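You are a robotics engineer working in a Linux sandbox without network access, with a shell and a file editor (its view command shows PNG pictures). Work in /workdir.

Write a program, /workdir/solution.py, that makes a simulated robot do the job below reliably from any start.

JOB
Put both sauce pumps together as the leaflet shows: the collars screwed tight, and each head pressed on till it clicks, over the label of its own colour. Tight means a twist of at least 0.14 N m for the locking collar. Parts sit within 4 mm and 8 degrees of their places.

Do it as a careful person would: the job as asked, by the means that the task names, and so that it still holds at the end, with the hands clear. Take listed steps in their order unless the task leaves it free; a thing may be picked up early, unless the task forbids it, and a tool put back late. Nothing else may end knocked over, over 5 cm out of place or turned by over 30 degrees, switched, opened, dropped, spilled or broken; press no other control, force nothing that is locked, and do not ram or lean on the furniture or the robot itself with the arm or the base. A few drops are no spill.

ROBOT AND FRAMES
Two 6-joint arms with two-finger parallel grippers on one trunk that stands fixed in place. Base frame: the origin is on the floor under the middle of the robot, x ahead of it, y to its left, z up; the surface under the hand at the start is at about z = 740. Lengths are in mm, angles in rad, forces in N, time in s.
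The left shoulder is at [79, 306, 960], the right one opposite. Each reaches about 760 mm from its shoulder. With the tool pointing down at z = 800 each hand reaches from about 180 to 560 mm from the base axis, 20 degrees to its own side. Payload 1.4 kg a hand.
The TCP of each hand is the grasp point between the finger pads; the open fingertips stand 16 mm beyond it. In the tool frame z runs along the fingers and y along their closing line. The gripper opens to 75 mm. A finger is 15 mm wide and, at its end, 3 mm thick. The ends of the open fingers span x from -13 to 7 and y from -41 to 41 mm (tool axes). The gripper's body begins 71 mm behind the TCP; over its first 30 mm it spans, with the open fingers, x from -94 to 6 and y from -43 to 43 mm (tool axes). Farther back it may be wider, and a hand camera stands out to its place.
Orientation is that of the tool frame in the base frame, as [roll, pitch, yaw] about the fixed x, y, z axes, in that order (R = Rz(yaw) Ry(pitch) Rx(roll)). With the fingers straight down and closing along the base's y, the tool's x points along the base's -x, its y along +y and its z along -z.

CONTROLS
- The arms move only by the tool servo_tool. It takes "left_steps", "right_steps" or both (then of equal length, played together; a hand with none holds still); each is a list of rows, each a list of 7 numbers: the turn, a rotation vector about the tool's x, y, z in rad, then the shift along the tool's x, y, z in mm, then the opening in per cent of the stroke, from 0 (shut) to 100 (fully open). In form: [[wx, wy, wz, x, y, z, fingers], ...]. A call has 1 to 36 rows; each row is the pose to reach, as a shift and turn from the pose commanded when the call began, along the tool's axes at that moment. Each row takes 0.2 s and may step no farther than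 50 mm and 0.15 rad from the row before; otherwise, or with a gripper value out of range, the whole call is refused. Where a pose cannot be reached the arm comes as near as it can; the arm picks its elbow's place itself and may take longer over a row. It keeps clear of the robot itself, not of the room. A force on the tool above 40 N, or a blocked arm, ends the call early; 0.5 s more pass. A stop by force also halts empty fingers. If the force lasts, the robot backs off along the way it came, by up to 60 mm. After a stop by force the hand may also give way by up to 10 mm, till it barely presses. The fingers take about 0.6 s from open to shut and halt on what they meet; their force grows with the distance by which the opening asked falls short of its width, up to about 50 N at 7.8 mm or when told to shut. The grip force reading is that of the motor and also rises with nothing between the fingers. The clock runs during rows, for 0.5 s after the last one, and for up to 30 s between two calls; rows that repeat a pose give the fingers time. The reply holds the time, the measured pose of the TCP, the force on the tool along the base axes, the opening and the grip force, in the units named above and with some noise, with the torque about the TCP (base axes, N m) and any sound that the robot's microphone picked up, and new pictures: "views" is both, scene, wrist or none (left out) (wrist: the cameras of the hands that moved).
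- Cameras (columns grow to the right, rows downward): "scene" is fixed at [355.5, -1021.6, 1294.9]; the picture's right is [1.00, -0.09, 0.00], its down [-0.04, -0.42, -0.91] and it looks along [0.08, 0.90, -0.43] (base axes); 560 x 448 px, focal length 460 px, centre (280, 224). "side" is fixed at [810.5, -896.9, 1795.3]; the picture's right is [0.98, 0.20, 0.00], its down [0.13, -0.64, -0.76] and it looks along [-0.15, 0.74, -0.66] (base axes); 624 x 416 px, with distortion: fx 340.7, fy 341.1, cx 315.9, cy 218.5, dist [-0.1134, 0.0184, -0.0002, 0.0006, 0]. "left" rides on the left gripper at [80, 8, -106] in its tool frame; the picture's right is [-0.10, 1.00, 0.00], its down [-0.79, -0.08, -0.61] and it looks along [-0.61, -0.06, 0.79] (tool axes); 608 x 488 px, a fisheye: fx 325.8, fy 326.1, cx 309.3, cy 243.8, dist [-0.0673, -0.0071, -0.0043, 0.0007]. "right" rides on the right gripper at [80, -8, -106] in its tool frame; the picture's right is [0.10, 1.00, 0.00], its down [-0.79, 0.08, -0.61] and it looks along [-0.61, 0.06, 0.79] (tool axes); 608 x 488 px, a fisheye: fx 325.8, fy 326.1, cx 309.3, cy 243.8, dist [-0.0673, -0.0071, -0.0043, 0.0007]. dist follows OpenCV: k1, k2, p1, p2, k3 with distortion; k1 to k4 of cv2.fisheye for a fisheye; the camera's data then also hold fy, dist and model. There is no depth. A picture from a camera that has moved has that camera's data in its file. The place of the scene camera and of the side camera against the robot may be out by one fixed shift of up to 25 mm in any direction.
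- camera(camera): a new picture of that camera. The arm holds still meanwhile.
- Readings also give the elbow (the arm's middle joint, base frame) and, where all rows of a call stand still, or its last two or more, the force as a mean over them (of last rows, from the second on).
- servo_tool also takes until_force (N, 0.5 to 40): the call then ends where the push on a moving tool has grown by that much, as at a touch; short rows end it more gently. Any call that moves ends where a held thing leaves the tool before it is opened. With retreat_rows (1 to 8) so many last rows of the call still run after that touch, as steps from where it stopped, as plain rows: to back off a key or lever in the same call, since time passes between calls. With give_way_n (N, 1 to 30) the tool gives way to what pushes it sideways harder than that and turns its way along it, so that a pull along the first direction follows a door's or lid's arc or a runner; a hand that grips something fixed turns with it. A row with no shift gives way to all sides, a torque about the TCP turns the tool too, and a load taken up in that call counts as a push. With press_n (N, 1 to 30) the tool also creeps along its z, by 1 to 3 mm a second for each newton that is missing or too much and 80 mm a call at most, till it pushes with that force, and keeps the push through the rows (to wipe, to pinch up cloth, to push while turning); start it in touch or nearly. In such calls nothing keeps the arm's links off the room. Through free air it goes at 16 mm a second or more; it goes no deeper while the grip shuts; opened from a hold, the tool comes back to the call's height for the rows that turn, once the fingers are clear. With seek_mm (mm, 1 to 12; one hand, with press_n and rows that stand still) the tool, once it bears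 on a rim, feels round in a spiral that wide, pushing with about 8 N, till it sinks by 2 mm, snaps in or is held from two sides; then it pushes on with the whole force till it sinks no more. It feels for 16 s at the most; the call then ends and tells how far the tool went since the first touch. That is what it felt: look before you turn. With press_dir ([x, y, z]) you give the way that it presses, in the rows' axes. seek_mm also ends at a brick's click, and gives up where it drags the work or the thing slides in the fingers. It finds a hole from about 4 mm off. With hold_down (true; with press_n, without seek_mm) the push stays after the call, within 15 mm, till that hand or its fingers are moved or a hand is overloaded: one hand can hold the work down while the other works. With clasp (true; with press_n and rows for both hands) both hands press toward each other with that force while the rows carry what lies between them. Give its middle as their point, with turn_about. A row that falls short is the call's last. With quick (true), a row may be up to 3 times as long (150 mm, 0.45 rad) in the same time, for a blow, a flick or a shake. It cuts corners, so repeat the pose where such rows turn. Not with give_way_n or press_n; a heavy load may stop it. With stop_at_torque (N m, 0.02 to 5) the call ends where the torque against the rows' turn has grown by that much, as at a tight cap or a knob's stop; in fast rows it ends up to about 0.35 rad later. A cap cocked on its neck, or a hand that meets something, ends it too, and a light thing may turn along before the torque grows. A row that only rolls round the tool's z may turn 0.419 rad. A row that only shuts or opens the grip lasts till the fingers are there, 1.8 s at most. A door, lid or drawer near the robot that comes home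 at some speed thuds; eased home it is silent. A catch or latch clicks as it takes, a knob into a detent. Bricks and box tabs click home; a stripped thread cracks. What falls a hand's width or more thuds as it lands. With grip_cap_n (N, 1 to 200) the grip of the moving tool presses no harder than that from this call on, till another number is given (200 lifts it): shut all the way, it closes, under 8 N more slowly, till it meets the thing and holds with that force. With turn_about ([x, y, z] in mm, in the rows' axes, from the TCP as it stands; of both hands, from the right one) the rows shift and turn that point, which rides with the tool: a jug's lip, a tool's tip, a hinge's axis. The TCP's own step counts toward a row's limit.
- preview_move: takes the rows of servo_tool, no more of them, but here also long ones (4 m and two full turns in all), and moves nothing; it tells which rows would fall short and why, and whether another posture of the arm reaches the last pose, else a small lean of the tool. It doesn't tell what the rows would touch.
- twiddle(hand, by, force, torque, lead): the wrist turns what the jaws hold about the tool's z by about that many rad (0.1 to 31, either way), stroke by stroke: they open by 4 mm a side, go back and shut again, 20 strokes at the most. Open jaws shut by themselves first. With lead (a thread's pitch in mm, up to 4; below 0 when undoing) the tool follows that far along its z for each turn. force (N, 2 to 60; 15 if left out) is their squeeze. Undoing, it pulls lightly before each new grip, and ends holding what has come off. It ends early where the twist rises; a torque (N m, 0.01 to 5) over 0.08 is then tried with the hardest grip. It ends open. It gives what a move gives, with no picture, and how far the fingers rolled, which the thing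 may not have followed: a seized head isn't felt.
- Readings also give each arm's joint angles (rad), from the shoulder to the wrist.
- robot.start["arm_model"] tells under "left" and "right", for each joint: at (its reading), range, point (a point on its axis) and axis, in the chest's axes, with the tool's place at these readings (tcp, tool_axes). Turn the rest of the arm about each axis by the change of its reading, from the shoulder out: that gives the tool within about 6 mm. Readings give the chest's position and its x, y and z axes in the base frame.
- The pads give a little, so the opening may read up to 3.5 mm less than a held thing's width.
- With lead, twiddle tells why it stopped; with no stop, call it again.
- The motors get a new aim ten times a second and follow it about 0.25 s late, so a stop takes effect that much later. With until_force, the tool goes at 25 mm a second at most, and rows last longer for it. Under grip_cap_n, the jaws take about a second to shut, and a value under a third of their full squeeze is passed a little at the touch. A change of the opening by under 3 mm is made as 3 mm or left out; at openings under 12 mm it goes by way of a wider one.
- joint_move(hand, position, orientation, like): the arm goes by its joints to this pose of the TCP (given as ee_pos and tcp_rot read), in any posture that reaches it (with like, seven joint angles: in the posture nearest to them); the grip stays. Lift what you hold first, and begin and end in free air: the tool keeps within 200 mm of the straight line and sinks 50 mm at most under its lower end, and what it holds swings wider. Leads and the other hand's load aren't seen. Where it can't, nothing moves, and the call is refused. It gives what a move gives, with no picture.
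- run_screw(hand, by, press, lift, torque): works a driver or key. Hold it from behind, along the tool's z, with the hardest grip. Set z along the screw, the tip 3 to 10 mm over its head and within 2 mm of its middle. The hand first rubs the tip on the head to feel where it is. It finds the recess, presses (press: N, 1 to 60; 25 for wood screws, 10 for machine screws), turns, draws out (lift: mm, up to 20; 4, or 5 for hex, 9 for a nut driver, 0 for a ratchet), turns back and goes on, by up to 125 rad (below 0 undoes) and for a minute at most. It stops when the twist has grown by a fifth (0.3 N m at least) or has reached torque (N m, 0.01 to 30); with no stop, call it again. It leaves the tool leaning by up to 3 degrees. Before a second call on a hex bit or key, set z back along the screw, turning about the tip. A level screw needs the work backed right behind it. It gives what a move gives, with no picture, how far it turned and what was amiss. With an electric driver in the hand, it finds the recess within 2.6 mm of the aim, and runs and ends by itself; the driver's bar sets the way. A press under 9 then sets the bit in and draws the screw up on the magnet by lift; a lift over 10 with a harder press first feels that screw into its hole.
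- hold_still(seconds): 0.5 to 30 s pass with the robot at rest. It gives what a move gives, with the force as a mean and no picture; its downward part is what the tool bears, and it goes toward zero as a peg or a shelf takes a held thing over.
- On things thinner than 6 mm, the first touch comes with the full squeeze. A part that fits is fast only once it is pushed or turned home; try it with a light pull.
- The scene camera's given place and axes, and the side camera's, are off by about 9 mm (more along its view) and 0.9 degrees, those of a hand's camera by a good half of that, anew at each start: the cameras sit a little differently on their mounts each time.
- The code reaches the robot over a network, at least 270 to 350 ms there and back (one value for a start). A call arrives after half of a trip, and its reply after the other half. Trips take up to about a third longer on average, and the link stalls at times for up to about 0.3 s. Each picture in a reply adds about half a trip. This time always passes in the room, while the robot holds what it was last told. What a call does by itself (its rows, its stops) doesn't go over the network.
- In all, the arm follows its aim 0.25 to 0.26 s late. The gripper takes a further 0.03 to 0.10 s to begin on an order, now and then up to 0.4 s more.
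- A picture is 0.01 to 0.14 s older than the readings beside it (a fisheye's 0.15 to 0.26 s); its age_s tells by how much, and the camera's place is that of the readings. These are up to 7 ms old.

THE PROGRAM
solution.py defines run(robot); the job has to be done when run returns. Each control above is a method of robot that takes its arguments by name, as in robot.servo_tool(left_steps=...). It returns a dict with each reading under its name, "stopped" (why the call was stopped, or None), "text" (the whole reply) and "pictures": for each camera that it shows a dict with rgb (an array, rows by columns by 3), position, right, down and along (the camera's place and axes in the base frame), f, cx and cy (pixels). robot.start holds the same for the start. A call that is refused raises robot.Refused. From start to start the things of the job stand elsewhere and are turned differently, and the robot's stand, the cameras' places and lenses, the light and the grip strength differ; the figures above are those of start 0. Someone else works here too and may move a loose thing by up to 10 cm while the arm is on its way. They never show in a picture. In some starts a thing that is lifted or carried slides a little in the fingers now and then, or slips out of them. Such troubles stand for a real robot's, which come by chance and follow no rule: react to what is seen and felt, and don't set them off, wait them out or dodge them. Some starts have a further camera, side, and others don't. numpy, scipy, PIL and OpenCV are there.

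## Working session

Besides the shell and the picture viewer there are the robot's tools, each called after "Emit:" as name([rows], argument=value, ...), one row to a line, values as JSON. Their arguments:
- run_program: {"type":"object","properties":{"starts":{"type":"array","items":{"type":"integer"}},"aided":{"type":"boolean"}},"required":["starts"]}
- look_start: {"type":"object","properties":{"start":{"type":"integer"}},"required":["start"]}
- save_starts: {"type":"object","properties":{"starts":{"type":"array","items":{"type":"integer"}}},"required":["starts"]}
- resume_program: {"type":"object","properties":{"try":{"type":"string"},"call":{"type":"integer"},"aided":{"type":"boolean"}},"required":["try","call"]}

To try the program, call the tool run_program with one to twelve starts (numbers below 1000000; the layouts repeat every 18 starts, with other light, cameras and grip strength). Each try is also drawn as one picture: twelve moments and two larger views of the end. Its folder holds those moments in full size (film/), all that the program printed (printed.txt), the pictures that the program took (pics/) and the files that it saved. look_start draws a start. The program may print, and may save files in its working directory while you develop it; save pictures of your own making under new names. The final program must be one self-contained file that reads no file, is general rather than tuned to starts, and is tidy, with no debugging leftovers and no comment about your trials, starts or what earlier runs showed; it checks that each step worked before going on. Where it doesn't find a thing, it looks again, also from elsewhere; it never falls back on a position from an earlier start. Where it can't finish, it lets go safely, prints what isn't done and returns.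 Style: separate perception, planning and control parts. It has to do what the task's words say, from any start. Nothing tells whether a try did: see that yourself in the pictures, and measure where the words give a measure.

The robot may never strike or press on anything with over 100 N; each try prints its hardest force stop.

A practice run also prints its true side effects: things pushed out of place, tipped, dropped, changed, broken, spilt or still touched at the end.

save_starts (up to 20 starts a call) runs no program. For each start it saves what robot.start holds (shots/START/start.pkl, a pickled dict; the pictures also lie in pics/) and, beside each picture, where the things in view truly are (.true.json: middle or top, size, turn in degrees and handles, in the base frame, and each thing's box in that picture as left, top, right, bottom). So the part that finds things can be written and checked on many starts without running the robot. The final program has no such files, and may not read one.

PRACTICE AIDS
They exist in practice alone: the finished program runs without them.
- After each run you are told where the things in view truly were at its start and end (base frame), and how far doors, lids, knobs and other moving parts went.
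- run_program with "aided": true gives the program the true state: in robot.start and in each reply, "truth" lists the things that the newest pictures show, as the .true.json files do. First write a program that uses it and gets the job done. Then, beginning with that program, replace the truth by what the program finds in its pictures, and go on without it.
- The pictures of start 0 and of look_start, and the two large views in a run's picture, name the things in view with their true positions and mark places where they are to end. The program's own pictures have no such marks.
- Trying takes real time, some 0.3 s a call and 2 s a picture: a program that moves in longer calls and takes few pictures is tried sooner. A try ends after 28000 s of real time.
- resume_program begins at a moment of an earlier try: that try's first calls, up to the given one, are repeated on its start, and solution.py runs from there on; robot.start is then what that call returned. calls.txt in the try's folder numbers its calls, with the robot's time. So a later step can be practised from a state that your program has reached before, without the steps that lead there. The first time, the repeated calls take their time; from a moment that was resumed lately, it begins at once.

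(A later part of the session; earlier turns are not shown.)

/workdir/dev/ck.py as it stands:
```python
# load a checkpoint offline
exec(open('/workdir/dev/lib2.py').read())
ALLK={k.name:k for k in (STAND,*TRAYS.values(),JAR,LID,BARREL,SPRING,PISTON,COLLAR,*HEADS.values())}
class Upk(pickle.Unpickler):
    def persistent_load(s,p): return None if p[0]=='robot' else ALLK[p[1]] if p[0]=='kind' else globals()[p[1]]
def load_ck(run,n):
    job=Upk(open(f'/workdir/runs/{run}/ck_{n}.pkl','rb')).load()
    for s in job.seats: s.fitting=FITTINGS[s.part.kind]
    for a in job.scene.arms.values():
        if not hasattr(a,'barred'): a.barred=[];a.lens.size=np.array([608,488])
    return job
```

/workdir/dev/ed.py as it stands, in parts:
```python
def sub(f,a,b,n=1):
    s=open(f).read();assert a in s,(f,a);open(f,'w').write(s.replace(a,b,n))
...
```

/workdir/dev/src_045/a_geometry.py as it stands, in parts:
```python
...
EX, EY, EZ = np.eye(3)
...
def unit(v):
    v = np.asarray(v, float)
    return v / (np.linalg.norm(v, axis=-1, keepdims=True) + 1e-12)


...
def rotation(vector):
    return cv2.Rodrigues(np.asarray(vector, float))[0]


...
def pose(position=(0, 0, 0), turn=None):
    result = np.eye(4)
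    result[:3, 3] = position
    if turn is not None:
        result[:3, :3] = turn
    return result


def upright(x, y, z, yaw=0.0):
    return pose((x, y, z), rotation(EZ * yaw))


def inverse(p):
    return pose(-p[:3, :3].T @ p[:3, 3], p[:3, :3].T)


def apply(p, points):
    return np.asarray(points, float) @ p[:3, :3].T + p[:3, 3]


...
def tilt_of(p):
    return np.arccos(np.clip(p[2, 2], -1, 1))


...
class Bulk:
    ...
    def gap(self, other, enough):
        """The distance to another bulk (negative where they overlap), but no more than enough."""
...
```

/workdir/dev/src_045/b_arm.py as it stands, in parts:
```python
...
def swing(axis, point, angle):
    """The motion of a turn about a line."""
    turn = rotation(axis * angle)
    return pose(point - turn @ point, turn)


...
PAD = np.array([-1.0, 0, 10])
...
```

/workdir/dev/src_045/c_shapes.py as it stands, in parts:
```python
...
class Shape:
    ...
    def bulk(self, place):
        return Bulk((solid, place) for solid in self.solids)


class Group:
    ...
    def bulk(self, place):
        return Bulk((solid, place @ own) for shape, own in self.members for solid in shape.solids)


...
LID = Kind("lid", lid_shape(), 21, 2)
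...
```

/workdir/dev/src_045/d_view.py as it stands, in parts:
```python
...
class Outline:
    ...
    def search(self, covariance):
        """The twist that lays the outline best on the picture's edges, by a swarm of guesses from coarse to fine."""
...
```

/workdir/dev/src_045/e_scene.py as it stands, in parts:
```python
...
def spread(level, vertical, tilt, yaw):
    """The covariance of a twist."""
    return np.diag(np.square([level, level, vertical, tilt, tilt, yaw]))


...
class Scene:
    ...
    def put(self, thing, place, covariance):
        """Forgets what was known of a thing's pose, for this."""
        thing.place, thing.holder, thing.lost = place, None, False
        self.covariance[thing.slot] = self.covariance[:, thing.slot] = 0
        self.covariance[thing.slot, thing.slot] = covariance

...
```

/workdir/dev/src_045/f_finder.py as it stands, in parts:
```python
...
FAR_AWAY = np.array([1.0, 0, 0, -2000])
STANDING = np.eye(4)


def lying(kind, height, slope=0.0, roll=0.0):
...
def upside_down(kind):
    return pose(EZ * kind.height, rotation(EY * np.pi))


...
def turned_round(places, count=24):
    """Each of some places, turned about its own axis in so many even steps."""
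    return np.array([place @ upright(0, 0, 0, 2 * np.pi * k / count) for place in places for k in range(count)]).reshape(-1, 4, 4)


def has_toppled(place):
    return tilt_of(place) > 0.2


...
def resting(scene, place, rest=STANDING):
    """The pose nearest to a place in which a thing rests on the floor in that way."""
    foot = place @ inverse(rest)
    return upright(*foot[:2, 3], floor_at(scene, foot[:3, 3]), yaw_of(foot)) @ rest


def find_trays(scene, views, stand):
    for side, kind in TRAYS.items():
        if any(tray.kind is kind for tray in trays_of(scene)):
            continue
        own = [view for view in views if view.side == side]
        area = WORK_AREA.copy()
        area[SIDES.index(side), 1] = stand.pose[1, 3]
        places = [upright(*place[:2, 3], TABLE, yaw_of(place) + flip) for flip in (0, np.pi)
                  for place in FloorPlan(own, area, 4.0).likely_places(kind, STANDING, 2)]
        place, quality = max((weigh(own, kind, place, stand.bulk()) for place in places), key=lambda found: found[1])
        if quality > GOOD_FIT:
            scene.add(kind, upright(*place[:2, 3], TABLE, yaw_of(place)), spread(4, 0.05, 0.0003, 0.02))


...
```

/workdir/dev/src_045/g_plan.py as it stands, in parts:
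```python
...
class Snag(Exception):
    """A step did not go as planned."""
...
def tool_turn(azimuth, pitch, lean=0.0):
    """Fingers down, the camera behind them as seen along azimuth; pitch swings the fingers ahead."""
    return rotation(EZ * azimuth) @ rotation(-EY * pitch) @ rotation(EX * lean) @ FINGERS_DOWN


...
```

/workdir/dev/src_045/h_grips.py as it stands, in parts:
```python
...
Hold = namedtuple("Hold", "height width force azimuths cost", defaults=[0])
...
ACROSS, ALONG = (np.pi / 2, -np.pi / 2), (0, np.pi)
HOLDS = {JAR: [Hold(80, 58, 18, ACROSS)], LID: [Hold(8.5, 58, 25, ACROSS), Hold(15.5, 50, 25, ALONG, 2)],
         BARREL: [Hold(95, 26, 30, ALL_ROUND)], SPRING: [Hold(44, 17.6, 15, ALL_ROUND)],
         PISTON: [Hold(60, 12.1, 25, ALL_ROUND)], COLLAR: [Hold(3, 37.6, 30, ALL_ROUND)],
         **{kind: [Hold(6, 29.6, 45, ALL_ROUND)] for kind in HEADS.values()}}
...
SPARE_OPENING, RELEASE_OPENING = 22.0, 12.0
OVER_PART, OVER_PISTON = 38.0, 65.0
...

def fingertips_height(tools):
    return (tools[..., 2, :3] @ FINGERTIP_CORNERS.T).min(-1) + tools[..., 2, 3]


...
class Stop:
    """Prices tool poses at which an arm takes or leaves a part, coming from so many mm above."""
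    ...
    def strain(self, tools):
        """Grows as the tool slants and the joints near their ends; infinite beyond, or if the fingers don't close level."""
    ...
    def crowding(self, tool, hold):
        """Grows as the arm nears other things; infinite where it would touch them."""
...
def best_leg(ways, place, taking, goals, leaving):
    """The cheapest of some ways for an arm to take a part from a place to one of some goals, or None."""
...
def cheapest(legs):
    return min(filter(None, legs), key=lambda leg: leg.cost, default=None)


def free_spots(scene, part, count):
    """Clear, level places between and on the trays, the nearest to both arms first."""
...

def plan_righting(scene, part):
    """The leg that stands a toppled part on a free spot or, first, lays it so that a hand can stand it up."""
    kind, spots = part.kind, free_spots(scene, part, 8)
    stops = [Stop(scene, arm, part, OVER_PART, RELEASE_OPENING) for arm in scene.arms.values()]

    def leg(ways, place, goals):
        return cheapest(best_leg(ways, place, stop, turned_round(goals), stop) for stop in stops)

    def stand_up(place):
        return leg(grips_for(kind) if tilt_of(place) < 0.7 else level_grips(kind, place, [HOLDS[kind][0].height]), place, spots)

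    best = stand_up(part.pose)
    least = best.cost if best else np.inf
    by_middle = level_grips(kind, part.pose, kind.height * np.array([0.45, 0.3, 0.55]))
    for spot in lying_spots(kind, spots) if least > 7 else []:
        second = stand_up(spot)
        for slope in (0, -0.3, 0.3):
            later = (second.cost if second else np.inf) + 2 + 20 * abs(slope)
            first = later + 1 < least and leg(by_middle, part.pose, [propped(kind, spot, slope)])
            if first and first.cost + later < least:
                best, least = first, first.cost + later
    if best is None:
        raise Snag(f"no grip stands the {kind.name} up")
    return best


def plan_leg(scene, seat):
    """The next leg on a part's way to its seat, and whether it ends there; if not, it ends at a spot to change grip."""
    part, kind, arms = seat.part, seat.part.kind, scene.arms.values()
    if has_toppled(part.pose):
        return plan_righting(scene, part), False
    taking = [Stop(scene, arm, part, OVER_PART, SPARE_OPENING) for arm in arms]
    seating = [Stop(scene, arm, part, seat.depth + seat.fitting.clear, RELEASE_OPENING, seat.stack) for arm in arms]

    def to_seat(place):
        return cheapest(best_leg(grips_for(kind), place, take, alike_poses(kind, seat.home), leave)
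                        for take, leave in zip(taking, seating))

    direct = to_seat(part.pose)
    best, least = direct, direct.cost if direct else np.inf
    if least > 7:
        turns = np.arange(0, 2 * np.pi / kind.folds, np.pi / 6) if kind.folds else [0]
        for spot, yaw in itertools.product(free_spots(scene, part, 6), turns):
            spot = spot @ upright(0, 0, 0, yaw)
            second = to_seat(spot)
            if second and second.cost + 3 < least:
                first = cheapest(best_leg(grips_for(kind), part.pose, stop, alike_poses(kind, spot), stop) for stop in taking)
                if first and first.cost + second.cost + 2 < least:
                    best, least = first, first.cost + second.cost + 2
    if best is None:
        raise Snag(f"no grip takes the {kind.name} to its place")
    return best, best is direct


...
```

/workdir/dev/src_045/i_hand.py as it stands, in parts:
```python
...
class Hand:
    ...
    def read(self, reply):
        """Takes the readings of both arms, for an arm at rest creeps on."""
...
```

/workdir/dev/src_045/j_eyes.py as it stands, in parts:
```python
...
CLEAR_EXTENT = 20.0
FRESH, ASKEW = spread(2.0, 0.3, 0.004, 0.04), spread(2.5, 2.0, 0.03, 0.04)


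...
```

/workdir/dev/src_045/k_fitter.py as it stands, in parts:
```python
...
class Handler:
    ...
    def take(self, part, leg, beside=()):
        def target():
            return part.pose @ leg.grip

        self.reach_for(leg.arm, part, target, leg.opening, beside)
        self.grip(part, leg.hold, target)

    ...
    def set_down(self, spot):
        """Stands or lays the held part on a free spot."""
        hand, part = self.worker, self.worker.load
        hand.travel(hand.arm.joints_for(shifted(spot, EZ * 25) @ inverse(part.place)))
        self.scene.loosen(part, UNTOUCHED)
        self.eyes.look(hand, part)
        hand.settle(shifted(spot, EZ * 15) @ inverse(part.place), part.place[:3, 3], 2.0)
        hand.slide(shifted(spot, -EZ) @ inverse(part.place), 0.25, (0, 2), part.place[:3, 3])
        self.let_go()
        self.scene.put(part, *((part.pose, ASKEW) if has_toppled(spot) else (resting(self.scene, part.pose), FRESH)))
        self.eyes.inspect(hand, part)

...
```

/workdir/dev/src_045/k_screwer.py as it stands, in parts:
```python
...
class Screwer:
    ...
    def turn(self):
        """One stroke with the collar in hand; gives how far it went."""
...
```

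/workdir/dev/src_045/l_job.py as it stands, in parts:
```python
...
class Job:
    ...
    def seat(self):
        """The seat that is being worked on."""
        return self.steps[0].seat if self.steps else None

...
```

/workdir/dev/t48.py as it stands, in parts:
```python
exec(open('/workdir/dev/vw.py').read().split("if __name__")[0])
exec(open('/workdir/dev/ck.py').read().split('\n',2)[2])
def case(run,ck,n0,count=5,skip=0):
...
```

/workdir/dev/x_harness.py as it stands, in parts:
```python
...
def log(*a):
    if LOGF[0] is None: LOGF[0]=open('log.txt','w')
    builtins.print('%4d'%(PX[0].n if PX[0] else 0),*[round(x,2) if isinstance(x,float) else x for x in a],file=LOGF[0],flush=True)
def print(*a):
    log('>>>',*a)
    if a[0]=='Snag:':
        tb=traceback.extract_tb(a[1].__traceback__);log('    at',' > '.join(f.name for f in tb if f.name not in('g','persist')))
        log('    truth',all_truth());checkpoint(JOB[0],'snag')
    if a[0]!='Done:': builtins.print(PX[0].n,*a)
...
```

```bash
cd /workdir; cat src/e_scene.py; cat dev/x_fault.py; cat dev/t42.py
```

```text
# ======================================================================
# Perception: one Kalman filter over the arms' errors and the things' poses
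# ======================================================================

SIDES = ("left", "right")
# The read joints, how hard each is driven (-1 to 1), and the fingers' opening.
Stance = namedtuple("Stance", "joints drive opening")
# An arm's errors: its joints' offsets, play and sag, the twists of its base and camera, and a rest that drifts.
OFFSET, PLAY, SAG, BASE, MOUNT, REST = (slice(k, k + 6) for k in range(0, 36, 6))
USUAL_ERRORS = np.r_[np.zeros(6), -0.0036, -0.0014, -0.0008, -0.0019, -0.0023, -0.0014, 0, 0, 0, 0.008, 0.018, 0,
                     np.zeros(18)]
ERROR_SPREAD = np.r_[0.012, 0.014, 0.017, 0.05, 0.035, 0.045, np.full(6, 0.0008), 0, 0.001, 0.001, 0.008, 0.01, 0,
                     8, 8, 9, 0.02, 0.022, 0, 4.5, 4, 5, 0.006, 0.006, 0.006, 1.1, 1.1, 1.1, 0.004, 0.004, 0.004]
SHAPE_ERROR = np.diag(np.square([0.12, 0.12, 0.12, 0.002, 0.002, 0.002]))
SCALE_ERROR = 0.009
NO_SIGN, GOOD_FIT, LIKELY_FIT, SURE_FIT = 0.25, 0.33, 0.42, 0.62


def spread(level, vertical, tilt, yaw):
    """The covariance of a twist."""
    return np.diag(np.square([level, level, vertical, tilt, tilt, yaw]))


NUDGE = spread(2.5, 0.1, 0.002, 0.04)
ASTRAY = spread(4, 4, 0.014, 0.014)


class Arm:
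    """Where an arm's hand and camera truly are, from its readings and the errors learnt so far."""

    def __init__(self, side, start, slot):
        self.side, self.slot = side, slot
        self.kinematics = Kinematics(start["arm_model"][side], np.array(start["chest position"]))
        self.errors = USUAL_ERRORS.copy()
        self.lens = View(start["pictures"][side], side, None)
        self.mount = inverse(read_tool(start, side)) @ self.lens.camera
        self.stance = Stance(self.kinematics.solve(read_tool(start, side)), np.zeros(6), start[side + "_grip_width"])
        self.abode = self.stance.joints
        self.barred = []
        self.refresh()

    def refresh(self):
        joints, drive, _ = self.stance
        self.load = self.kinematics.gravity(joints)
        self.bias = self.errors[OFFSET] + self.errors[SAG] * self.load
        self.footing = nudged(pose(self.kinematics.base), self.errors[BASE]) @ pose(-self.kinematics.base)
        tool, points, axes = self.kinematics.forward(joints + self.bias + self.errors[PLAY] * drive)
        self.points, self.axes = apply(self.footing, points), axes @ self.footing[:3, :3].T
        self.tool = nudged(self.footing @ tool, self.errors[REST])
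        self.eye = nudged(self.mount, self.errors[MOUNT])

    def joint_rates(self):
        """The twist about the base frame's origin for a turn of each joint."""
        return np.vstack([np.cross(self.points, self.axes).T, self.axes.T])

    def rates(self, of_camera):
        """The twist of the tool or the camera about the base frame's origin for each of the errors."""
        joints = self.joint_rates()
        mount = about(-apply(self.tool, self.eye[:3, 3])) @ block_diag(*[self.tool[:3, :3]] * 2)
        return np.hstack([joints, joints * self.stance.drive, joints * self.load, about(-self.points[0]),
                          mount * of_camera, about(-self.tool[:3, 3])])

    def joints_for(self, tools):
        return self.kinematics.solve(inverse(self.footing) @ tools) - self.bias

    def tool_at(self, joints):
        return self.footing @ self.kinematics.tool(joints + self.bias)

    def hand_bulk(self, tool, opening):
        return gripper_bulk(tool, opening) + Bulk([(CAMERA_STALK, tool), (CAMERA_BODY, tool @ self.eye)])

    def links_at(self, joints):
        _, points, axes = self.kinematics.forward(joints + self.bias)
        return link_bulk(apply(self.footing, points), axes)

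    def bulk(self):
        return self.hand_bulk(self.tool, self.stance.opening) + self.links_at(self.stance.joints)


def read_tool(reply, side):
    roll, pitch, yaw = reply[side + "_tcp_rot"]
    return pose(reply[side + "_ee_pos"], rotation(EZ * yaw) @ rotation(EY * pitch) @ rotation(EX * roll))


class Thing:
    """A thing on the table; while an arm holds it, its place is counted in that tool's frame."""

    def __init__(self, kind, place, slot):
        self.kind, self.place, self.slot = kind, place, slot
        self.holder = None
        self.lost = self.fitted = False

    @property
    def pose(self):
        return self.holder.tool @ self.place if self.holder else self.place

    @property
    def middle(self):
        return apply(self.pose, EZ * self.kind.height / 2)

    def bulk(self):
        return self.kind.shape.bulk(self.pose)

    def give(self, *amounts):
        """The covariance of the held thing's twist, if it gives by such amounts (tool axes) between the pads."""
        root = about(self.place[:3, 3] - PAD) * amounts
        return root @ root.T

    def slack(self):
        """How the thing may have moved unnoticed."""
        return self.give(2.5, 0.2, 2.5, 0.005, 0.06, 0.02) if self.holder else NUDGE


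class Scene:
    """All that is known of the arms and the things, with the covariance of it."""

    def __init__(self, start):
        size = len(ERROR_SPREAD)
        self.arms = {side: Arm(side, start, slice(k * size, (k + 1) * size)) for k, side in enumerate(SIDES)}
        self.covariance = np.diag(np.tile(ERROR_SPREAD, 2) ** 2)
        self.things = []
        self.clutter = Bulk()

    def stances(self):
        return {side: arm.stance for side, arm in self.arms.items()}

    def take_stances(self, stances):
        """Takes new readings. An arm's rest of error wanders a little with each move, and fades as it goes elsewhere."""
        for side, stance in stances.items():
            arm = self.arms[side]
            rest = np.arange(len(self.covariance))[arm.slot][REST]
            away = np.linalg.norm(stance.joints - arm.abode)
            if away > 0.2:
                kept, arm.abode = np.exp(-away / 0.7), stance.joints
                arm.errors[REST] *= kept
                self.covariance[rest] *= kept
                self.covariance[:, rest] *= kept
                wander = 1 - kept ** 2
            else:
                wander = np.linalg.norm(stance.joints - arm.stance.joints) + 0.004 * np.abs(stance.drive - arm.stance.drive).sum()
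            self.covariance[rest, rest] += wander * ERROR_SPREAD[REST] ** 2
            arm.stance = stance
            arm.refresh()

    def unsettle(self, arm, share):
        """Allows that an arm's rest of error has changed by a share of its usual size."""
        self.covariance[arm.slot, arm.slot][REST, REST] += np.diag((share * ERROR_SPREAD[REST]) ** 2)

    def add(self, kind, place, covariance):
        thing = Thing(kind, place, slice(len(self.covariance), len(self.covariance) + 6))
        self.covariance = block_diag(self.covariance, covariance)
        self.things.append(thing)
        return thing

    def put(self, thing, place, covariance):
        """Forgets what was known of a thing's pose, for this."""
        thing.place, thing.holder, thing.lost = place, None, False
        self.covariance[thing.slot] = self.covariance[:, thing.slot] = 0
        self.covariance[thing.slot, thing.slot] = covariance

    def lose(self, thing):
        """The thing is not where it was; its pose is only kept as a hint."""
        self.put(thing, thing.pose, NUDGE)
        thing.lost = True

    def loosen(self, thing, covariance):
        self.covariance[thing.slot, thing.slot] += covariance

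    def jostle(self, things, pivot, covariance):
        """Allows that some things have moved together, by a twist about a pivot."""
        rates = np.zeros((len(self.covariance), 6))
        for thing in things:
            rates[thing.slot] = about(thing.pose[:3, 3] - pivot)
        self.covariance += rates @ covariance @ rates.T

    def hand_over(self, thing, holder):
        """From now on the thing rides with an arm's tool or, with None, stays where it is."""
        place, rates = thing.pose, self._rates(thing)
        if holder:
            rates[:, holder.slot] -= holder.rates(False)
        rates = about(place[:3, 3]) @ rates
        if holder:
            rates, place = block_diag(*[holder.tool[:3, :3].T] * 2) @ rates, inverse(holder.tool) @ place
        change = np.eye(len(self.covariance))
        change[thing.slot] = rates
        self.covariance = change @ self.covariance @ change.T
        thing.place, thing.holder = place, holder

    def _rates(self, thing):
        """A thing's twist about the base frame's origin for each number of the filter's state."""
        rates = np.zeros((6, len(self.covariance)))
        rates[:, thing.slot] = about(-thing.pose[:3, 3])
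        if thing.holder:
            rates[:, thing.slot] = rates[:, thing.slot] @ block_diag(*[thing.holder.tool[:3, :3]] * 2)
            rates[:, thing.holder.slot] = thing.holder.rates(False)
        return rates

    def _absorb(self, rates, information, evidence):
        across = self.covariance @ rates.T
        gain = across @ np.linalg.inv(np.eye(len(rates)) + information @ rates @ across)
        self.covariance = self.covariance - gain @ information @ across.T
        self.covariance = (self.covariance + self.covariance.T) / 2
        change = gain @ evidence
        for arm in self.arms.values():
            arm.errors += change[arm.slot]
            arm.refresh()
        for thing in self.things:
            thing.place = nudged(thing.place, change[thing.slot])

    def insist(self, thing, weights, amount, noise):
        """Takes it as known, within noise, that the weighted sum of the thing's own twist is that amount."""
        rates = np.zeros((1, len(self.covariance)))
        rates[0, thing.slot] = weights
        self._absorb(rates, np.array([[noise ** -2]]), np.array([amount * noise ** -2]))

    def relate(self, thing, other, place, covariance):
        """Takes it as known, within the covariance of a twist, that the thing has this pose against the other."""
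        rates = about(thing.pose[:3, 3]) @ (self._rates(thing) - self._rates(other))
        information = np.linalg.inv(covariance)
        self._absorb(rates, information, information @ difference(place, thing.pose))

    def _absorb_fit(self, rates, fit, sight=np.zeros(3)):
        """Learns from a fit, allowing that the shape is not exact and that its size tells its distance only so well."""
        depth = np.r_[SCALE_ERROR * sight, 0, 0, 0]
        damping = np.linalg.inv(np.eye(6) + fit.information @ (SHAPE_ERROR + np.outer(depth, depth)))
        self._absorb(rates, damping @ fit.information, damping @ fit.evidence)

    def bulk(self, but=()):
        """All that is known to be on the table or in a hand."""
        return self.clutter + Bulk(piece for thing in self.things if thing not in but and not thing.lost
                                   for piece in thing.bulk().pieces)

    def cover(self, side, but=()):
        """What may hide things from an arm's camera."""
        return sum((gripper_bulk(arm.tool, arm.stance.opening) if arm.side == side else arm.bulk()
                    for arm in self.arms.values()), self.bulk(but))

    def aim(self, view):
        """Sets the view's camera where the filter has it."""
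        self.take_stances(view.stances)
        arm = self.arms[view.side]
        view.camera = arm.tool @ arm.eye
        view.cover = gripper_bulk(arm.tool, arm.stance.opening)
        return arm

    def _rates_in(self, view, thing):
        """A thing's twist against a view's camera for each number of the filter's state."""
        arm = self.aim(view)
        rates = self._rates(thing)
        rates[:, arm.slot] -= arm.rates(True)
        return about(thing.pose[:3, 3]) @ rates

    def fit(self, view, thing, looser=np.zeros((6, 6))):
        """Fits a thing in a view without learning from it."""
        rates = self._rates_in(view, thing)
        covariance = rates @ self.covariance @ rates.T + rates[:, thing.slot] @ looser @ rates[:, thing.slot].T
        return fit_shape(view, thing.kind.shape, thing.pose, covariance + SHAPE_ERROR, self.cover(view.side, [thing]))

    def take_bearings(self, view, things):
        """Allows that the view's camera is farther off than expected, if all these things together fit better so."""
        arm = self.aim(view)
        origin = pose(arm.tool[:3, 3])
        group = Group([(thing.kind.shape, inverse(origin) @ thing.pose) for thing in things])
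        rates = about(origin[:3, 3] - things[0].pose[:3, 3]) @ self._rates_in(view, things[0])
        expected = rates @ self.covariance @ rates.T + SHAPE_ERROR
        near, far = (fit_shape(view, group, origin, covariance, self.cover(view.side, things))
                     for covariance in (expected, expected + ASTRAY))
        fit = far if (far.quality - near.quality) * far.extent > 4 else near
        if fit.quality > GOOD_FIT:
            damping = np.linalg.inv(np.eye(6) + fit.information @ spread(0.8, 0.8, 0.003, 0.003))
            information = damping @ fit.information
            if fit.twist @ information @ np.linalg.solve(np.eye(6) + expected @ information, fit.twist) > 14:
                self.covariance[arm.slot, arm.slot][REST, REST] += ASTRAY
            self._absorb(rates, information, damping @ fit.evidence)
        return fit

    def seen_at(self, view, thing, place):
        """Learns that a thing shows roughly at this place in a view."""
        rates, information = self._rates_in(view, thing), np.linalg.inv(spread(3, 3, 0.015, 0.01))
        self._absorb(rates, information, information @ difference(place, thing.pose))

    def doubt_again(self):
        """Keeps the estimates but forgets how sure it was of the arms, to go over the same views once more."""
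        size = 2 * len(ERROR_SPREAD)
        self.covariance = block_diag(np.diag(np.tile(ERROR_SPREAD, 2) ** 2) / 4, self.covariance[size:, size:])

    def study_fingers(self, view):
        """Learns from the fingers in a view how its camera sits on the hand."""
        arm = self.aim(view)
        rates = np.zeros((6, len(self.covariance)))
        rates[:, arm.slot] = about(arm.tool[:3, 3]) @ (arm.rates(False) - arm.rates(True))
        fit = fit_shape(view, fingers_shape(arm.stance.opening), arm.tool, rates @ self.covariance @ rates.T, Bulk())
        if fit.quality > 0.45:
            self._absorb_fit(rates, fit)
        return fit

    def study(self, view, things, shifty=()):
        """Learns from how these things show in a view, one after the other; gives their fits.

        The shifty ones are also looked for some way off, and taken to have moved if they fit better there.
        """
        fits = {}
        for thing in things:
            if not thing.lost:
                fits[thing] = self.fit(view, thing)
                for slack, enough in ((thing.slack(), 0.75), (9 * thing.slack(), 0.5)):
                    if thing in shifty and fits[thing].quality < enough:
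                        elsewhere = self.fit(view, thing, slack)
                        if (elsewhere.quality - max(fits[thing].quality, GOOD_FIT) - 0.04) * elsewhere.extent > 8:
                            self.loosen(thing, slack)
                            fits[thing] = elsewhere
                if fits[thing].quality > GOOD_FIT:
                    self._absorb_fit(self._rates_in(view, thing), fits[thing], thing.pose[:3, 3] - view.camera[:3, 3])
        self.aim(view)
        return fits

# dev only: from start number 200 on, snags are brought about on purpose
N=int(re.search(r'start(\d+)',os.getcwd()).group(1)) if 'start' in os.getcwd() else 0
MODE=N%4 if N>=200 else -1
DONE=set();RNG=np.random.default_rng(N)
ORDER=['jar','lid','barrel','spring','piston','collar','head']
def due(seat,tag,both=False):
    name=seat.part.kind.name.split()[-1];key=(name,seat.colour,tag)
    if key in DONE or not (both or (ORDER.index(name)+N//4+(seat.colour=='red'))%2): return False
    DONE.add(key);log('FAULT',tag,name,seat.colour);return True
def f_check(s):
    if MODE==0 and due(s.seat,'lost at home'):
        s.scene.lose(s.part);raise Snag('on purpose: lost at home')
wrapm(Fitter,'check',before=f_check)
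def f_release(s):
    if MODE==0 and isinstance(cur(),Screwer) and cur().turned>2 and not cur().tight and due(cur().seat,'lost while screwing'):
        s.scene.lose(cur().collar);raise Snag('on purpose: lost while screwing')
wrapm(Handler,'release',after=lambda s,r:f_release(s))
def f_slide(s,r,target,pace=.4,force=None,point=None):
    if MODE!=1 or force is None or not JOB[0].steps: return
    c=cur()
    if isinstance(c,Fitter) and c.seat.has_entered() and due(c.seat,'stop in push'): raise Snag('on purpose: stop in push')
    if isinstance(c,Screwer) and c.turned>2 and len(TW)>3 and due(c.seat,'stop in stroke'): TW.clear();raise Snag('on purpose: stop in stroke')
wrapm(Hand,'slide',f_slide)
def f_dip(s,r,*a):
    if MODE==2 and due(cur().seat,'stop in dip'): raise Snag('on purpose: stop in dip')
wrapm(Hand,'dip',f_dip)
def f_take(s,r,part,leg,*a):
    if MODE==3 and not a and part.kind not in (JAR,LID) and due(cur().seat,'slip',part.kind is not BARREL):
        hand=s.worker;hand.rise(RNG.uniform(10,28));log('  slips from',part.pose[:3,3].round())
        hand.opening=min(75,hand.hold.width+6);s.scene.lose(part)
        hand.play([],rest=5,views='wrist');LOOKS.append(dict(n=-PX[0].n,dummy=1))
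        raise Snag('on purpose: slipped '+part.kind.name)
wrapm(Handler,'take',f_take)
def run(robot): run_dev(robot)
exec(open('/workdir/dev/t40.py').read().split("def weigh2")[0])
def say(leg,place):
    s=place@leg.grip;e=leg.goal@leg.grip
    return '%s h%.0f slant %.0f->%.0f goal %s t%.0f cost %.1f'%(leg.arm.side,leg.hold.height,np.degrees(np.arccos(-s[2,2])),np.degrees(np.arccos(-e[2,2])),apply(leg.goal,EZ*30).round(),np.degrees(tilt_of(leg.goal)),leg.cost)
def chain(sc,part,seat):
    out=[]
    for k in range(4):
        t0=time.time()
        try:
            leg,direct=(plan_righting(sc,part),False) if has_toppled(part.pose) else plan_leg(sc,seat)
        except Snag as e: out.append(str(e));break
        out.append(say(leg,part.pose)+' %.0fs'%(time.time()-t0))
        if direct: break
        sc.put(part,leg.goal,FRESH)
    return out
if __name__=='__main__':
  for s,n0,c,tl in CASES:
    job=load_ck('038_start%d'%s,n0);sc=job.scene;part=job.seat.part
    sc.put(part,pickle.load(open('/workdir/dev/top%d.pkl'%s,'rb')),ASKEW)
    print(s,*chain(sc,part,job.seat),sep='\n   ')
  print(sc.arms['left'].kinematics.range)
```

```bash
cd /workdir; python - <<'E'
import glob,re
for f in sorted(glob.glob('runs/*/log.txt')):
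    L=open(f).read().split('\n');take=None
    for i,l in enumerate(L):
        if ' TAKE ' in l: take=l
        if 'left the tool' in l and '!' in l:
            m=re.search(r'row (\d+)',l);nxt=next((x for x in L[i:] if ' finds ' in x),'')
            print(f.split('/')[1],l[:4],'row',m and m.group(1),'thud' in l,'|',take and take[5:75],'|',nxt[5:110])
E
grep -l "slipped" runs/04[0-3]*/printed.txt | xargs grep -H "Snag\|Not done" | head -30
```

```text
031_start0  599 row 1 False | None | 
037_start10  182 row 7 False | TAKE jar left at [590. 491. 745.] tilt 0 pitch 30 cost 2.2 h 80 |   finds jar 4 views [590 485 744]/t0:0.66 [512 159 790]/t0:0.00
037_start10  355 row 6 False | TAKE barrel right at [ 582. -390.  740.] tilt 0 pitch 40 cost 3.1 h 95 |   finds barrel 4 views [ 567 -387  740]/t0:0.69 [ 353 -339  744]/t0:0.27
037_start10  457 row 4 False | TAKE barrel left at [598. 409. 744.] tilt 0 pitch 30 cost 2.1 h 95 |   finds barrel 3 views [597 411 744]/t0:0.57 [477 294 740]/t0:0.26
038_start12  281 row 6 False | TAKE barrel left at [498. 508. 744.] tilt 0 pitch 20 cost 1.2 h 95 |   finds barrel 5 views [497 509 744]/t0:0.58 [463 363 740]/t0:0.31
038_start9  157 row 6 False | TAKE lid right at [ 429. -252.  743.] tilt 0 pitch 20 cost 3.9 h 16 |   finds lid 5 views [ 482 -227  744]/t0:0.75 [ 532 -405  740]/t0:0.27
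044_start203  373 row 6 False | TAKE barrel left at [271. -10. 740.] tilt 0 pitch 20 cost 1.1 h 95 |   finds stand barrel 4 views [266  -6 795]/t0:0.76 [467 126 834]/t0:0.37 [472 130 916]/t0:0.36
044_start205  264 row 9 False | TAKE barrel right at [ 414. -285.  741.] tilt 0 pitch 30 cost 2.6 h 95 |   finds stand barrel 4 views [ 410 -370  795]/t0:0.32 [ 340 -377  795]/t0:0.27 [ 447 -360  795]/t0:0.25
044_start205  295 row 6 False | TAKE barrel right at [ 426. -288.  754.] tilt 75 pitch -85 cost 1.2 h  |   finds stand barrel 4 views [336 162 904]/t1:0.52 [336 162 913]/t1:0.49 [336 163 894]/t1:0.42
044_start205  365 row 6 False | TAKE barrel right at [ 361. -229.  755.] tilt 85 pitch 55 cost 5.0 h 9 |   finds stand barrel 4 views [ 365 -379  795]/t0:0.28 [ 346 -158  799]/t0:0.20 [ 409 -374  795]/t0:0.19
044_start205  498 row 15 True | TAKE barrel left at [447. 536. 744.] tilt 0 pitch 10 cost 0.9 h 95 |   finds stand barrel 5 views [247 197 888]/t1:0.38 [257 197 877]/t1:0.37 [257 198 877]/t1:0.36
044_start207  161 row 7 False | TAKE lid right at [ 430. -250.  743.] tilt 0 pitch 30 cost 3.9 h 8 |   finds stand lid 4 views [374 129 860]/t4:0.68 [374 130 859]/t1:0.51
044_start25   62 row 5 False | TAKE jar right at [ 437. -199.  746.] tilt 1 pitch 30 cost 1.9 h 80 |   finds stand jar 3 views [ 449 -192  796]/t0:0.89 [346 154 826]/t1:0.37 [345 156 807]/t0:0.36
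044_start25  168 row 6 False | TAKE lid left at [ 320. -212.  744.] tilt 0 pitch 30 cost 5.0 h 16 |   finds stand lid 4 views [ 319 -213  754]/t0:0.83 [ 301 -220  754]/t0:0.41 [344 154 859]/t0:0.32
045_start32  140 row 7 False | TAKE lid right at [ 366. -382.  743.] tilt 0 pitch 10 cost 2.6 h 16 |   finds find_ lid 5 views [ 369 -383  754]/t0:0.75 [ 386 -385  754]/t0:0.32 [ 446 -509  750]/t0:0.29
045_start32  186 row 6 False | TAKE lid right at [ 440. -346.  744.] tilt 0 pitch -0 cost 2.6 h 16 |   finds find_ lid 5 views [ 445 -347  754]/t0:0.79 [ 453 -504  750]/t0:0.27 [ 427 -532  750]/t0:0.26
045_start32  213 row 15 True | TAKE lid right at [ 445. -347.  744.] tilt 0 pitch -0 cost 2.6 h 16 |   finds toppl lid 4 views [ 470 -388  754]/t179:0.59 [ 442 -518  753]/t169:0.26
runs/043_start24/printed.txt:Snag: a part slipped out of the left hand
runs/043_start27/printed.txt:Snag: a part slipped out of the left hand
```

```bash
cd /workdir; cat dev/ed.py; cat dev/t34.py; cat src/k_screwer.py; cat dev/lib2.py
```

```text
def sub(f,a,b,n=1):
    s=open(f).read();assert a in s,(f,a);open(f,'w').write(s.replace(a,b,n))
def between(f,a,b,new):
    s=open(f).read();i=s.index(a);k=s.index(b,i) if b else len(s);open(f,'w').write(s[:i]+new+s[k:])
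# offline smoke test of the planners
exec(open('/workdir/dev/lib2.py').read())
for s in map(int,sys.argv[1:]):
    d=pickle.load(open(f'shots/{s}/start.pkl','rb'));sc=Scene(d)
    for k,p in start_truth(s): sc.add(k,p,spread(1,.3,.003,.01))
    stand=sc.things[0];t0=time.time();o=[]
    for seat in plan_seats(sc,stand):
        part=seat.part
        try:
            leg,direct=plan_leg(sc,seat)
            o.append('%s%s%d:%.0f'%('' if direct else '*',leg.arm.side[0],round(np.degrees(np.arcsin(leg.grip[2,0])*-1)),leg.cost))
            p0=part.place;part.place=inverse(leg.grip);part.holder=leg.arm
            try: plan_parking(sc,part,leg.hold)
            except Snag: o[-1]+='!park'
            part.holder=None
        except Snag as e: o.append('NONE')
        part.place=seat.at(-seat.depth*.6)
        assert seat.has_entered()
        try: plan_push(sc,seat)
        except Snag: o[-1]+='!push'
        if part.kind is COLLAR: plan_stroke(sc,seat)
        seat.go_farther();part.place=seat.home;assert seat.holds();seat.bind(sc)
    print(s,' '.join(o),round(time.time()-t0))


# ======================================================================
# Control: screwing a collar on
# ======================================================================

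THREAD_LEAD = 2.0
TIGHT = 0.27
STACK_PLAY = 0.09


class Screwer:
    """Turns one collar stroke by stroke, in ever smaller steps as the twist (N m) rises, till it is tight."""

    def __init__(self, handler, seat):
        self.handler, self.scene, self.seat, self.collar = handler, handler.scene, seat, seat.part
        self.name = f"screwing the {seat.colour} pump's collar tight"
        self.hold, self.stroke = HOLDS[COLLAR][0], None
        self.idle_moments = []
        self.turned, self.tight = 0.0, False

    @property
    def hand(self):
        return self.handler.worker

    def tool_at(self, angle):
        """The tool's pose so far into a stroke."""
        return pose(self.collar.pose[:3, 3]) @ grip_of(self.hold, self.stroke.azimuth - angle, self.stroke.pitch)

    def swing_round(self, start, end):
        """Takes the open hand round the collar from one angle of the stroke to another."""
        astray = difference(self.hand.arm.tool, self.tool_at(start))
        self.hand.trace([nudged(self.tool_at(start + share * (end - start)), astray * (1 - share))
                         for share in np.linspace(0, 1, 50)], 1.0)

    def twist(self):
        """The moment against the turn, beyond what the arm's own friction showed while the collar ran free."""
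        if len(self.idle_moments) < 8:
            self.idle_moments.append(self.hand.wrench[5])
        return self.hand.wrench[5] - np.median(self.idle_moments)

    def turn(self):
        """One stroke with the collar in hand; gives how far it went."""
        first, axis, point = self.hand.arm.tool, self.collar.middle, self.collar.place[:3, 3]

        def turn_to(angle, force):
            target = shifted(swing(EZ, axis, -angle) @ first, -EZ * THREAD_LEAD * angle / (2 * np.pi))
            self.hand.slide(target, 0.8, force, point)

        angle, twist = 0.0, 0.1 if self.idle_moments else 0.0
        while angle < self.stroke.sweep and twist < TIGHT:
            angle = min(angle + (0.3 if twist < 0.08 else 0.06 if twist < 0.15 else 0.025), self.stroke.sweep)
            turn_to(angle, 2.5)
            twist = self.twist()
        self.tight = twist >= TIGHT
        if self.tight:
            angle -= STACK_PLAY + twist / STIFFNESS[5]
            turn_to(angle, 0)
        self.turned += angle
        return angle

    def check(self):
        """Makes sure that the collar got tight at the bottom of its thread."""
        self.seat.go_farther()
        self.handler.eyes.look(self.hand, self.seat.support, self.collar)
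        if not (self.tight and self.seat.holds()):
            raise Snag("the collar does not get tight in its place")

    def do(self):
        self.stroke = self.stroke or plan_stroke(self.scene, self.seat)
        angle = middle = self.stroke.sweep / 2
        self.handler.reach_for(self.stroke.arm, self.collar, lambda: self.tool_at(middle),
                               self.hold.width + RELEASE_OPENING, self.seat.stack)
        self.tight, enough = False, self.turned + 8 * np.pi
        while not self.tight and self.turned < enough:
            self.swing_round(angle, 0)
            self.handler.grip(self.collar, self.hold, lambda: self.tool_at(0))
            angle = self.turn()
            self.handler.release()
            self.scene.loosen(self.collar, spread(0.7, 0.7, 0.01, 0.01))
        self.swing_round(angle, middle)
        self.hand.rise(headroom(self.hand.arm.tool, self.seat.stack))
        self.check()
import sys,pickle,json,glob,time,os
sys.path.insert(0,'/workdir/dev')
exec(compile(''.join(open(f).read() for f in sorted(glob.glob('/workdir/src/*.py'))),'SRC','exec'))
from plot import plot,grid
np.set_printoptions(precision=2,suppress=True,linewidth=170)
exec(open('/workdir/dev/truth.py').read())
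def draw(v,items,sc=1.5,box=None,gamma=0.7,text=''):
    im=(255*(np.clip(np.exp(v.channels[:,:,2::-1]*GRAIN)-25,0,255)/255.)**gamma).astype(np.uint8)
    box=box or (0,0,608,488)
    im=cv2.resize(im[box[1]:box[3],box[0]:box[2]],None,fx=sc,fy=sc,interpolation=cv2.INTER_CUBIC)
    for uv in items:
      for u in uv:
        cv2.circle(im,tuple((((u-box[:2]+.5)*sc-.5)*8).astype(int)),7 if sc>2 else 4,(0,255,0),-1,cv2.LINE_AA,3)
    cv2.putText(im,text,(3,14),0,.5,(0,255,255))
    return im
def outlines(sc,v,things=None):
    return [Outline(v,t.kind.shape,t.pose,sc.cover(v.side,t)).pixels for t in things or sc.things]
```

```bash
cd /workdir; export OMP_NUM_THREADS=1 OPENBLAS_NUM_THREADS=1; python - <<'E'
exec(open('dev/ed.py').read())
f='src/h_grips.py'
sub(f,"Hold(15.5, 50, 25, ALONG, 2)","Hold(15.5, 50, 25, ALONG, 7)")
sub(f,'''def fingertips_height(tools):''','''def end_grips():
    """Ways to take an upside-down lid near one end, with the hand leaning out over that end."""
    turns = [rotation(EY * np.pi) @ tool_turn(azimuth, pitch) for azimuth in ACROSS
             for pitch in np.radians([-40, -35, -30, -25, 30, 35, 40, 45, 50])]
    return [(HOLDS[LID][0], pose((0, -30 * np.sign(turn[1, 2]), 10) - turn @ PAD, turn)) for turn in turns]


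def fingertips_height(tools):''')
sub(f,'''def plan_righting(scene, part):''','''def plan_overturning(scene, lid):
    """The leg that swings an upside-down lid past its balance and sets it on an edge, from where it drops upright."""
    tips = [pose(-6 * EZ) @ swing(EX, np.array([0, -43 * end, 6]), 1.25 * end) for end in (1, -1)]
    goals = np.array([spot @ tip for spot in turned_round(free_spots(scene, lid, 8)) for tip in tips]).reshape(-1, 4, 4)
    stops = (Stop(scene, arm, lid, OVER_PART, RELEASE_OPENING) for arm in scene.arms.values())
    leg = cheapest(best_leg(end_grips(), lid.pose, stop, goals, stop) for stop in stops)
    if leg is None:
        raise Snag("no grip turns the lid over")
    return leg


def plan_righting(scene, part):''')
sub(f,'''        return plan_righting(scene, part), False''','''        return (plan_overturning if kind is LID and part.pose[2, 2] < 0 else plan_righting)(scene, part), False''')
f='src/f_finder.py'
sub(f,'''def find_trays(''','''def left_at(scene, part):
    """Where a part comes to rest that is let go on the floor, and the doubt of that; a tipped lid drops upright."""
    place, corners = part.pose, part.bulk().corners()
    if part.kind is LID and place[2, 2] > 0:
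        place = swing(unit(np.cross(place[:3, 2], EZ)), corners[corners[:, 2].argmin()], tilt_of(place)) @ place
    return (place, ASKEW) if has_toppled(place) else (resting(scene, place), FRESH)


def find_trays(''')
sub('src/j_eyes.py','''FRESH, ASKEW = spread(2.0, 0.3, 0.004, 0.04), spread(2.5, 2.0, 0.03, 0.04)
''','')
sub(f,'''STANDING = np.eye(4)
''','''STANDING = np.eye(4)
FRESH, ASKEW = spread(2.0, 0.3, 0.004, 0.04), spread(2.5, 2.0, 0.03, 0.04)
''')
sub('src/k_fitter.py','''self.scene.put(part, *((part.pose, ASKEW) if has_toppled(spot) else (resting(self.scene, part.pose), FRESH)))''','''self.scene.put(part, *left_at(self.scene, part))''')
E
cat > dev/t50.py <<'E'
exec(open('/workdir/dev/ck.py').read())
def say(leg,place):
    s=place@leg.grip;e=leg.goal@leg.grip
    return '%s h%.0f slant %.0f->%.0f goal %s t%.0f cost %.1f'%(leg.arm.side,leg.hold.height,np.degrees(np.arccos(-s[2,2])),np.degrees(np.arccos(-e[2,2])),apply(leg.goal,EZ*10).round(),np.degrees(tilt_of(leg.goal)),leg.cost)
job=load_ck('045_start32',231);sc=job.scene;part=job.seat.part
print(part.pose.round(2))
t0=time.time();leg,d=plan_leg(sc,job.seat);print(say(leg,part.pose),time.time()-t0)
sc.put(part,leg.goal,FRESH);p,_=left_at(sc,part);print(p.round(2))
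sc.put(part,p,FRESH);leg,d=plan_leg(sc,job.seat);print(say(leg,part.pose),d)
rng=np.random.default_rng(0);n=0
while n<24:
    p=resting(sc,upright(rng.uniform(250,600),rng.uniform(-420,450),0,rng.uniform(0,6.3)))@upside_down(LID)
    if LID.shape.bulk(p).gap(sc.bulk([part]),3)<3: continue
    n+=1;sc.put(part,p,FRESH);t0=time.time()
    try: r=say(plan_leg(sc,job.seat)[0],p)
    except Snag as e: r=str(e)
    print(p[:2,3].round(),round(np.degrees(np.arctan2(p[1,1],p[0,1]))),'gap %.0f'%LID.shape.bulk(p).gap(sc.bulk([part]),99),r,'%.0fs'%(time.time()-t0))
E
timeout 550 python dev/t50.py
```

```text
[[   0.09   -1.     -0.02  470.55]
 [  -1.     -0.09   -0.01 -387.69]
 [   0.01    0.02   -1.    764.86]
 [   0.      0.      0.      1.  ]]Traceback (most recent call last):
  File "/workdir/dev/t50.py", line 7, in <module>
    t0=time.time();leg,d=plan_leg(sc,job.seat);print(say(leg,part.pose),time.time()-t0)
                         ~~~~~~~~^^^^^^^^^^^^^
  File "SRC", line 1905, in plan_leg
  File "SRC", line 1871, in plan_overturning
Snag: no grip turns the lid over
```

```bash
cd /workdir; export OMP_NUM_THREADS=1 OPENBLAS_NUM_THREADS=1; cat > dev/t51.py <<'E'
exec(open('/workdir/dev/ck.py').read())
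job=load_ck('045_start32',231);sc=job.scene;lid=job.seat.part
print([(t.kind.name,t.pose[:3,3].round()) for t in sc.things if np.linalg.norm(t.middle-lid.middle)<170])
print(sc.arms['left'].kinematics.range)
tips = [pose(-6 * EZ) @ swing(EX, np.array([0, -43 * end, 6]), 1.25 * end) for end in (1, -1)]
spots=free_spots(sc,lid,8);print([s[:2,3].round() for s in spots])
goals = np.array([spot @ tip for spot in turned_round(spots) for tip in tips])
for arm in sc.arms.values():
    stop=Stop(sc,arm,lid,OVER_PART,RELEASE_OPENING)
    for hold,g in end_grips():
        s=lid.pose@g;s[2,3]+=max(746.5-fingertips_height(s),0);g=inverse(lid.pose)@s
        st=stop.strain(s);e=goals@g;se=stop.strain(e);k=np.argsort(se)[:10]
        print(arm.side,'slant %.0f'%np.degrees(np.arccos(-s[2,2])),'x up %.2f'%s[2,0],'start %.1f %.1f'%(st,stop.crowding(s,hold) if st<99 else -1),'ends',(se<99).sum(),'%.1f'%se[k[0]],'slant %.0f'%np.degrees(np.arccos(-e[k[0]][2,2])),np.array([stop.crowding(e[i],hold) for i in k if se[i]<99]).round(1))
E
timeout 550 python dev/t51.py
```

```text
[('right tray', array([ 414., -293.,  740.])), ('lid', array([ 471., -388.,  765.])), ('barrel', array([ 464., -278.,  745.])), ('piston', array([ 418., -280.,  744.]))]
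[[-2.58  3.02]
 [-1.54  2.06]
 [ 0.03  3.05]
 [-1.54  1.54]
 [ 0.03  3.11]
 [-2.06  2.06]]
[array([465.,  37.]), array([490., -13.]), array([440.,  87.]), array([465., -88.]), array([415., 137.]), array([515.,  37.]), array([540., -13.]), array([490.,  87.])]
left slant 39 x up 0.63 start inf -1.0 ends 83 3.7 slant 68 [inf  0. inf inf  0.  0. inf  2. inf  0.]
left slant 34 x up 0.56 start inf -1.0 ends 82 4.3 slant 73 [inf 2.8 inf 2.8 2.8 inf 2.8 inf 2.8 inf]
left slant 29 x up 0.48 start inf -1.0 ends 77 4.9 slant 78 [inf inf inf inf inf inf inf inf inf inf]
left slant 24 x up 0.41 start inf -1.0 ends 67 5.5 slant 83 [inf inf inf inf inf inf inf inf inf inf]
left slant 31 x up -0.52 start inf -1.0 ends 9 5.3 slant 78 [inf inf inf inf inf inf inf inf inf]
left slant 36 x up -0.59 start inf -1.0 ends 14 4.6 slant 73 [inf inf inf inf inf inf inf inf inf inf]
left slant 41 x up -0.66 start inf -1.0 ends 17 3.9 slant 68 [inf inf inf 3.7 inf 1.6 inf 1.6 inf 1.6]
left slant 46 x up -0.72 start inf -1.0 ends 18 3.4 slant 63 [inf inf inf 0.  inf 0.  1.9 inf inf 0. ]
left slant 51 x up -0.78 start inf -1.0 ends 23 2.9 slant 58 [0.1 0.  inf inf inf 0.  0.  inf inf 0. ]
left slant 41 x up 0.66 start inf -1.0 ends 83 3.7 slant 68 [inf  0. inf inf  0.  0. inf  2.  0. inf]
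left slant 36 x up 0.59 start inf -1.0 ends 82 4.3 slant 73 [inf 2.8 inf 2.9 inf 2.8 2.8 inf 2.8 inf]
left slant 31 x up 0.52 start inf -1.0 ends 77 4.9 slant 78 [inf inf inf inf inf inf inf inf inf inf]
left slant 26 x up 0.44 start inf -1.0 ends 67 5.5 slant 83 [inf inf inf inf inf inf inf inf inf inf]
left slant 29 x up -0.48 start inf -1.0 ends 9 5.3 slant 78 [inf inf inf inf inf inf inf inf inf]
left slant 34 x up -0.56 start inf -1.0 ends 14 4.6 slant 73 [inf inf inf inf inf inf inf inf inf inf]
left slant 39 x up -0.63 start inf -1.0 ends 17 3.9 slant 68 [inf inf inf 3.3 inf 1.4 inf 1.4 inf 1.4]
left slant 44 x up -0.69 start inf -1.0 ends 18 3.4 slant 63 [inf inf inf 0.  inf 0.  1.4 inf inf 0. ]
left slant 49 x up -0.75 start inf -1.0 ends 23 2.9 slant 58 [0.1 0.  inf inf inf 0.  0.  inf inf 0. ]
right slant 39 x up 0.63 start inf -1.0 ends 83 3.7 slant 68 [inf 2.8 inf inf inf inf inf inf 0.8 inf]
right slant 34 x up 0.56 start inf -1.0 ends 83 4.3 slant 73 [inf inf inf inf inf inf inf inf inf inf]
right slant 29 x up 0.48 start inf -1.0 ends 77 4.9 slant 78 [inf inf inf inf inf inf inf inf inf inf]
right slant 24 x up 0.41 start inf -1.0 ends 72 5.5 slant 83 [inf inf inf inf inf inf inf inf inf inf]
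right slant 31 x up -0.52 start inf -1.0 ends 6 5.3 slant 78 [inf inf inf inf inf inf]
right slant 36 x up -0.59 start inf -1.0 ends 12 4.6 slant 73 [inf inf inf inf inf inf inf inf inf inf]
right slant 41 x up -0.66 start inf -1.0 ends 14 4.0 slant 68 [inf inf 1.6 inf 3.3 1.6 1.6 inf inf inf]
right slant 46 x up -0.72 start inf -1.0 ends 17 3.4 slant 63 [inf inf 0.  inf 0.  2.9 1.  inf inf inf]
right slant 51 x up -0.78 start inf -1.0 ends 21 2.9 slant 58 [inf inf 0.  inf 0.  inf 2.5 inf inf 0.9]
right slant 41 x up 0.66 start inf -1.0 ends 83 3.7 slant 68 [inf 2.8 inf inf inf inf inf inf 0.8 inf]
right slant 36 x up 0.59 start inf -1.0 ends 83 4.3 slant 73 [inf inf inf inf inf inf inf inf inf inf]
right slant 31 x up 0.52 start inf -1.0 ends 77 4.9 slant 78 [inf inf inf inf inf inf inf inf inf inf]
right slant 26 x up 0.44 start inf -1.0 ends 72 5.5 slant 83 [inf inf inf inf inf inf inf inf inf inf]
right slant 29 x up -0.48 start 0.8 inf ends 6 5.3 slant 78 [inf inf inf inf inf inf]
right slant 34 x up -0.56 start 1.1 inf ends 12 4.6 slant 73 [inf inf inf inf inf inf inf inf inf inf]
right slant 39 x up -0.63 start 1.4 inf ends 14 4.0 slant 68 [inf inf 1.4 inf 3.4 1.4 1.4 inf inf inf]
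right slant 44 x up -0.69 start 1.7 inf ends 17 3.4 slant 63 [inf inf 0.  inf 0.  3.  1.1 inf inf inf]
right slant 49 x up -0.75 start 2.1 inf ends 21 2.9 slant 58 [inf inf 0.  inf 0.  inf 2.6 inf 0.9 inf]
```

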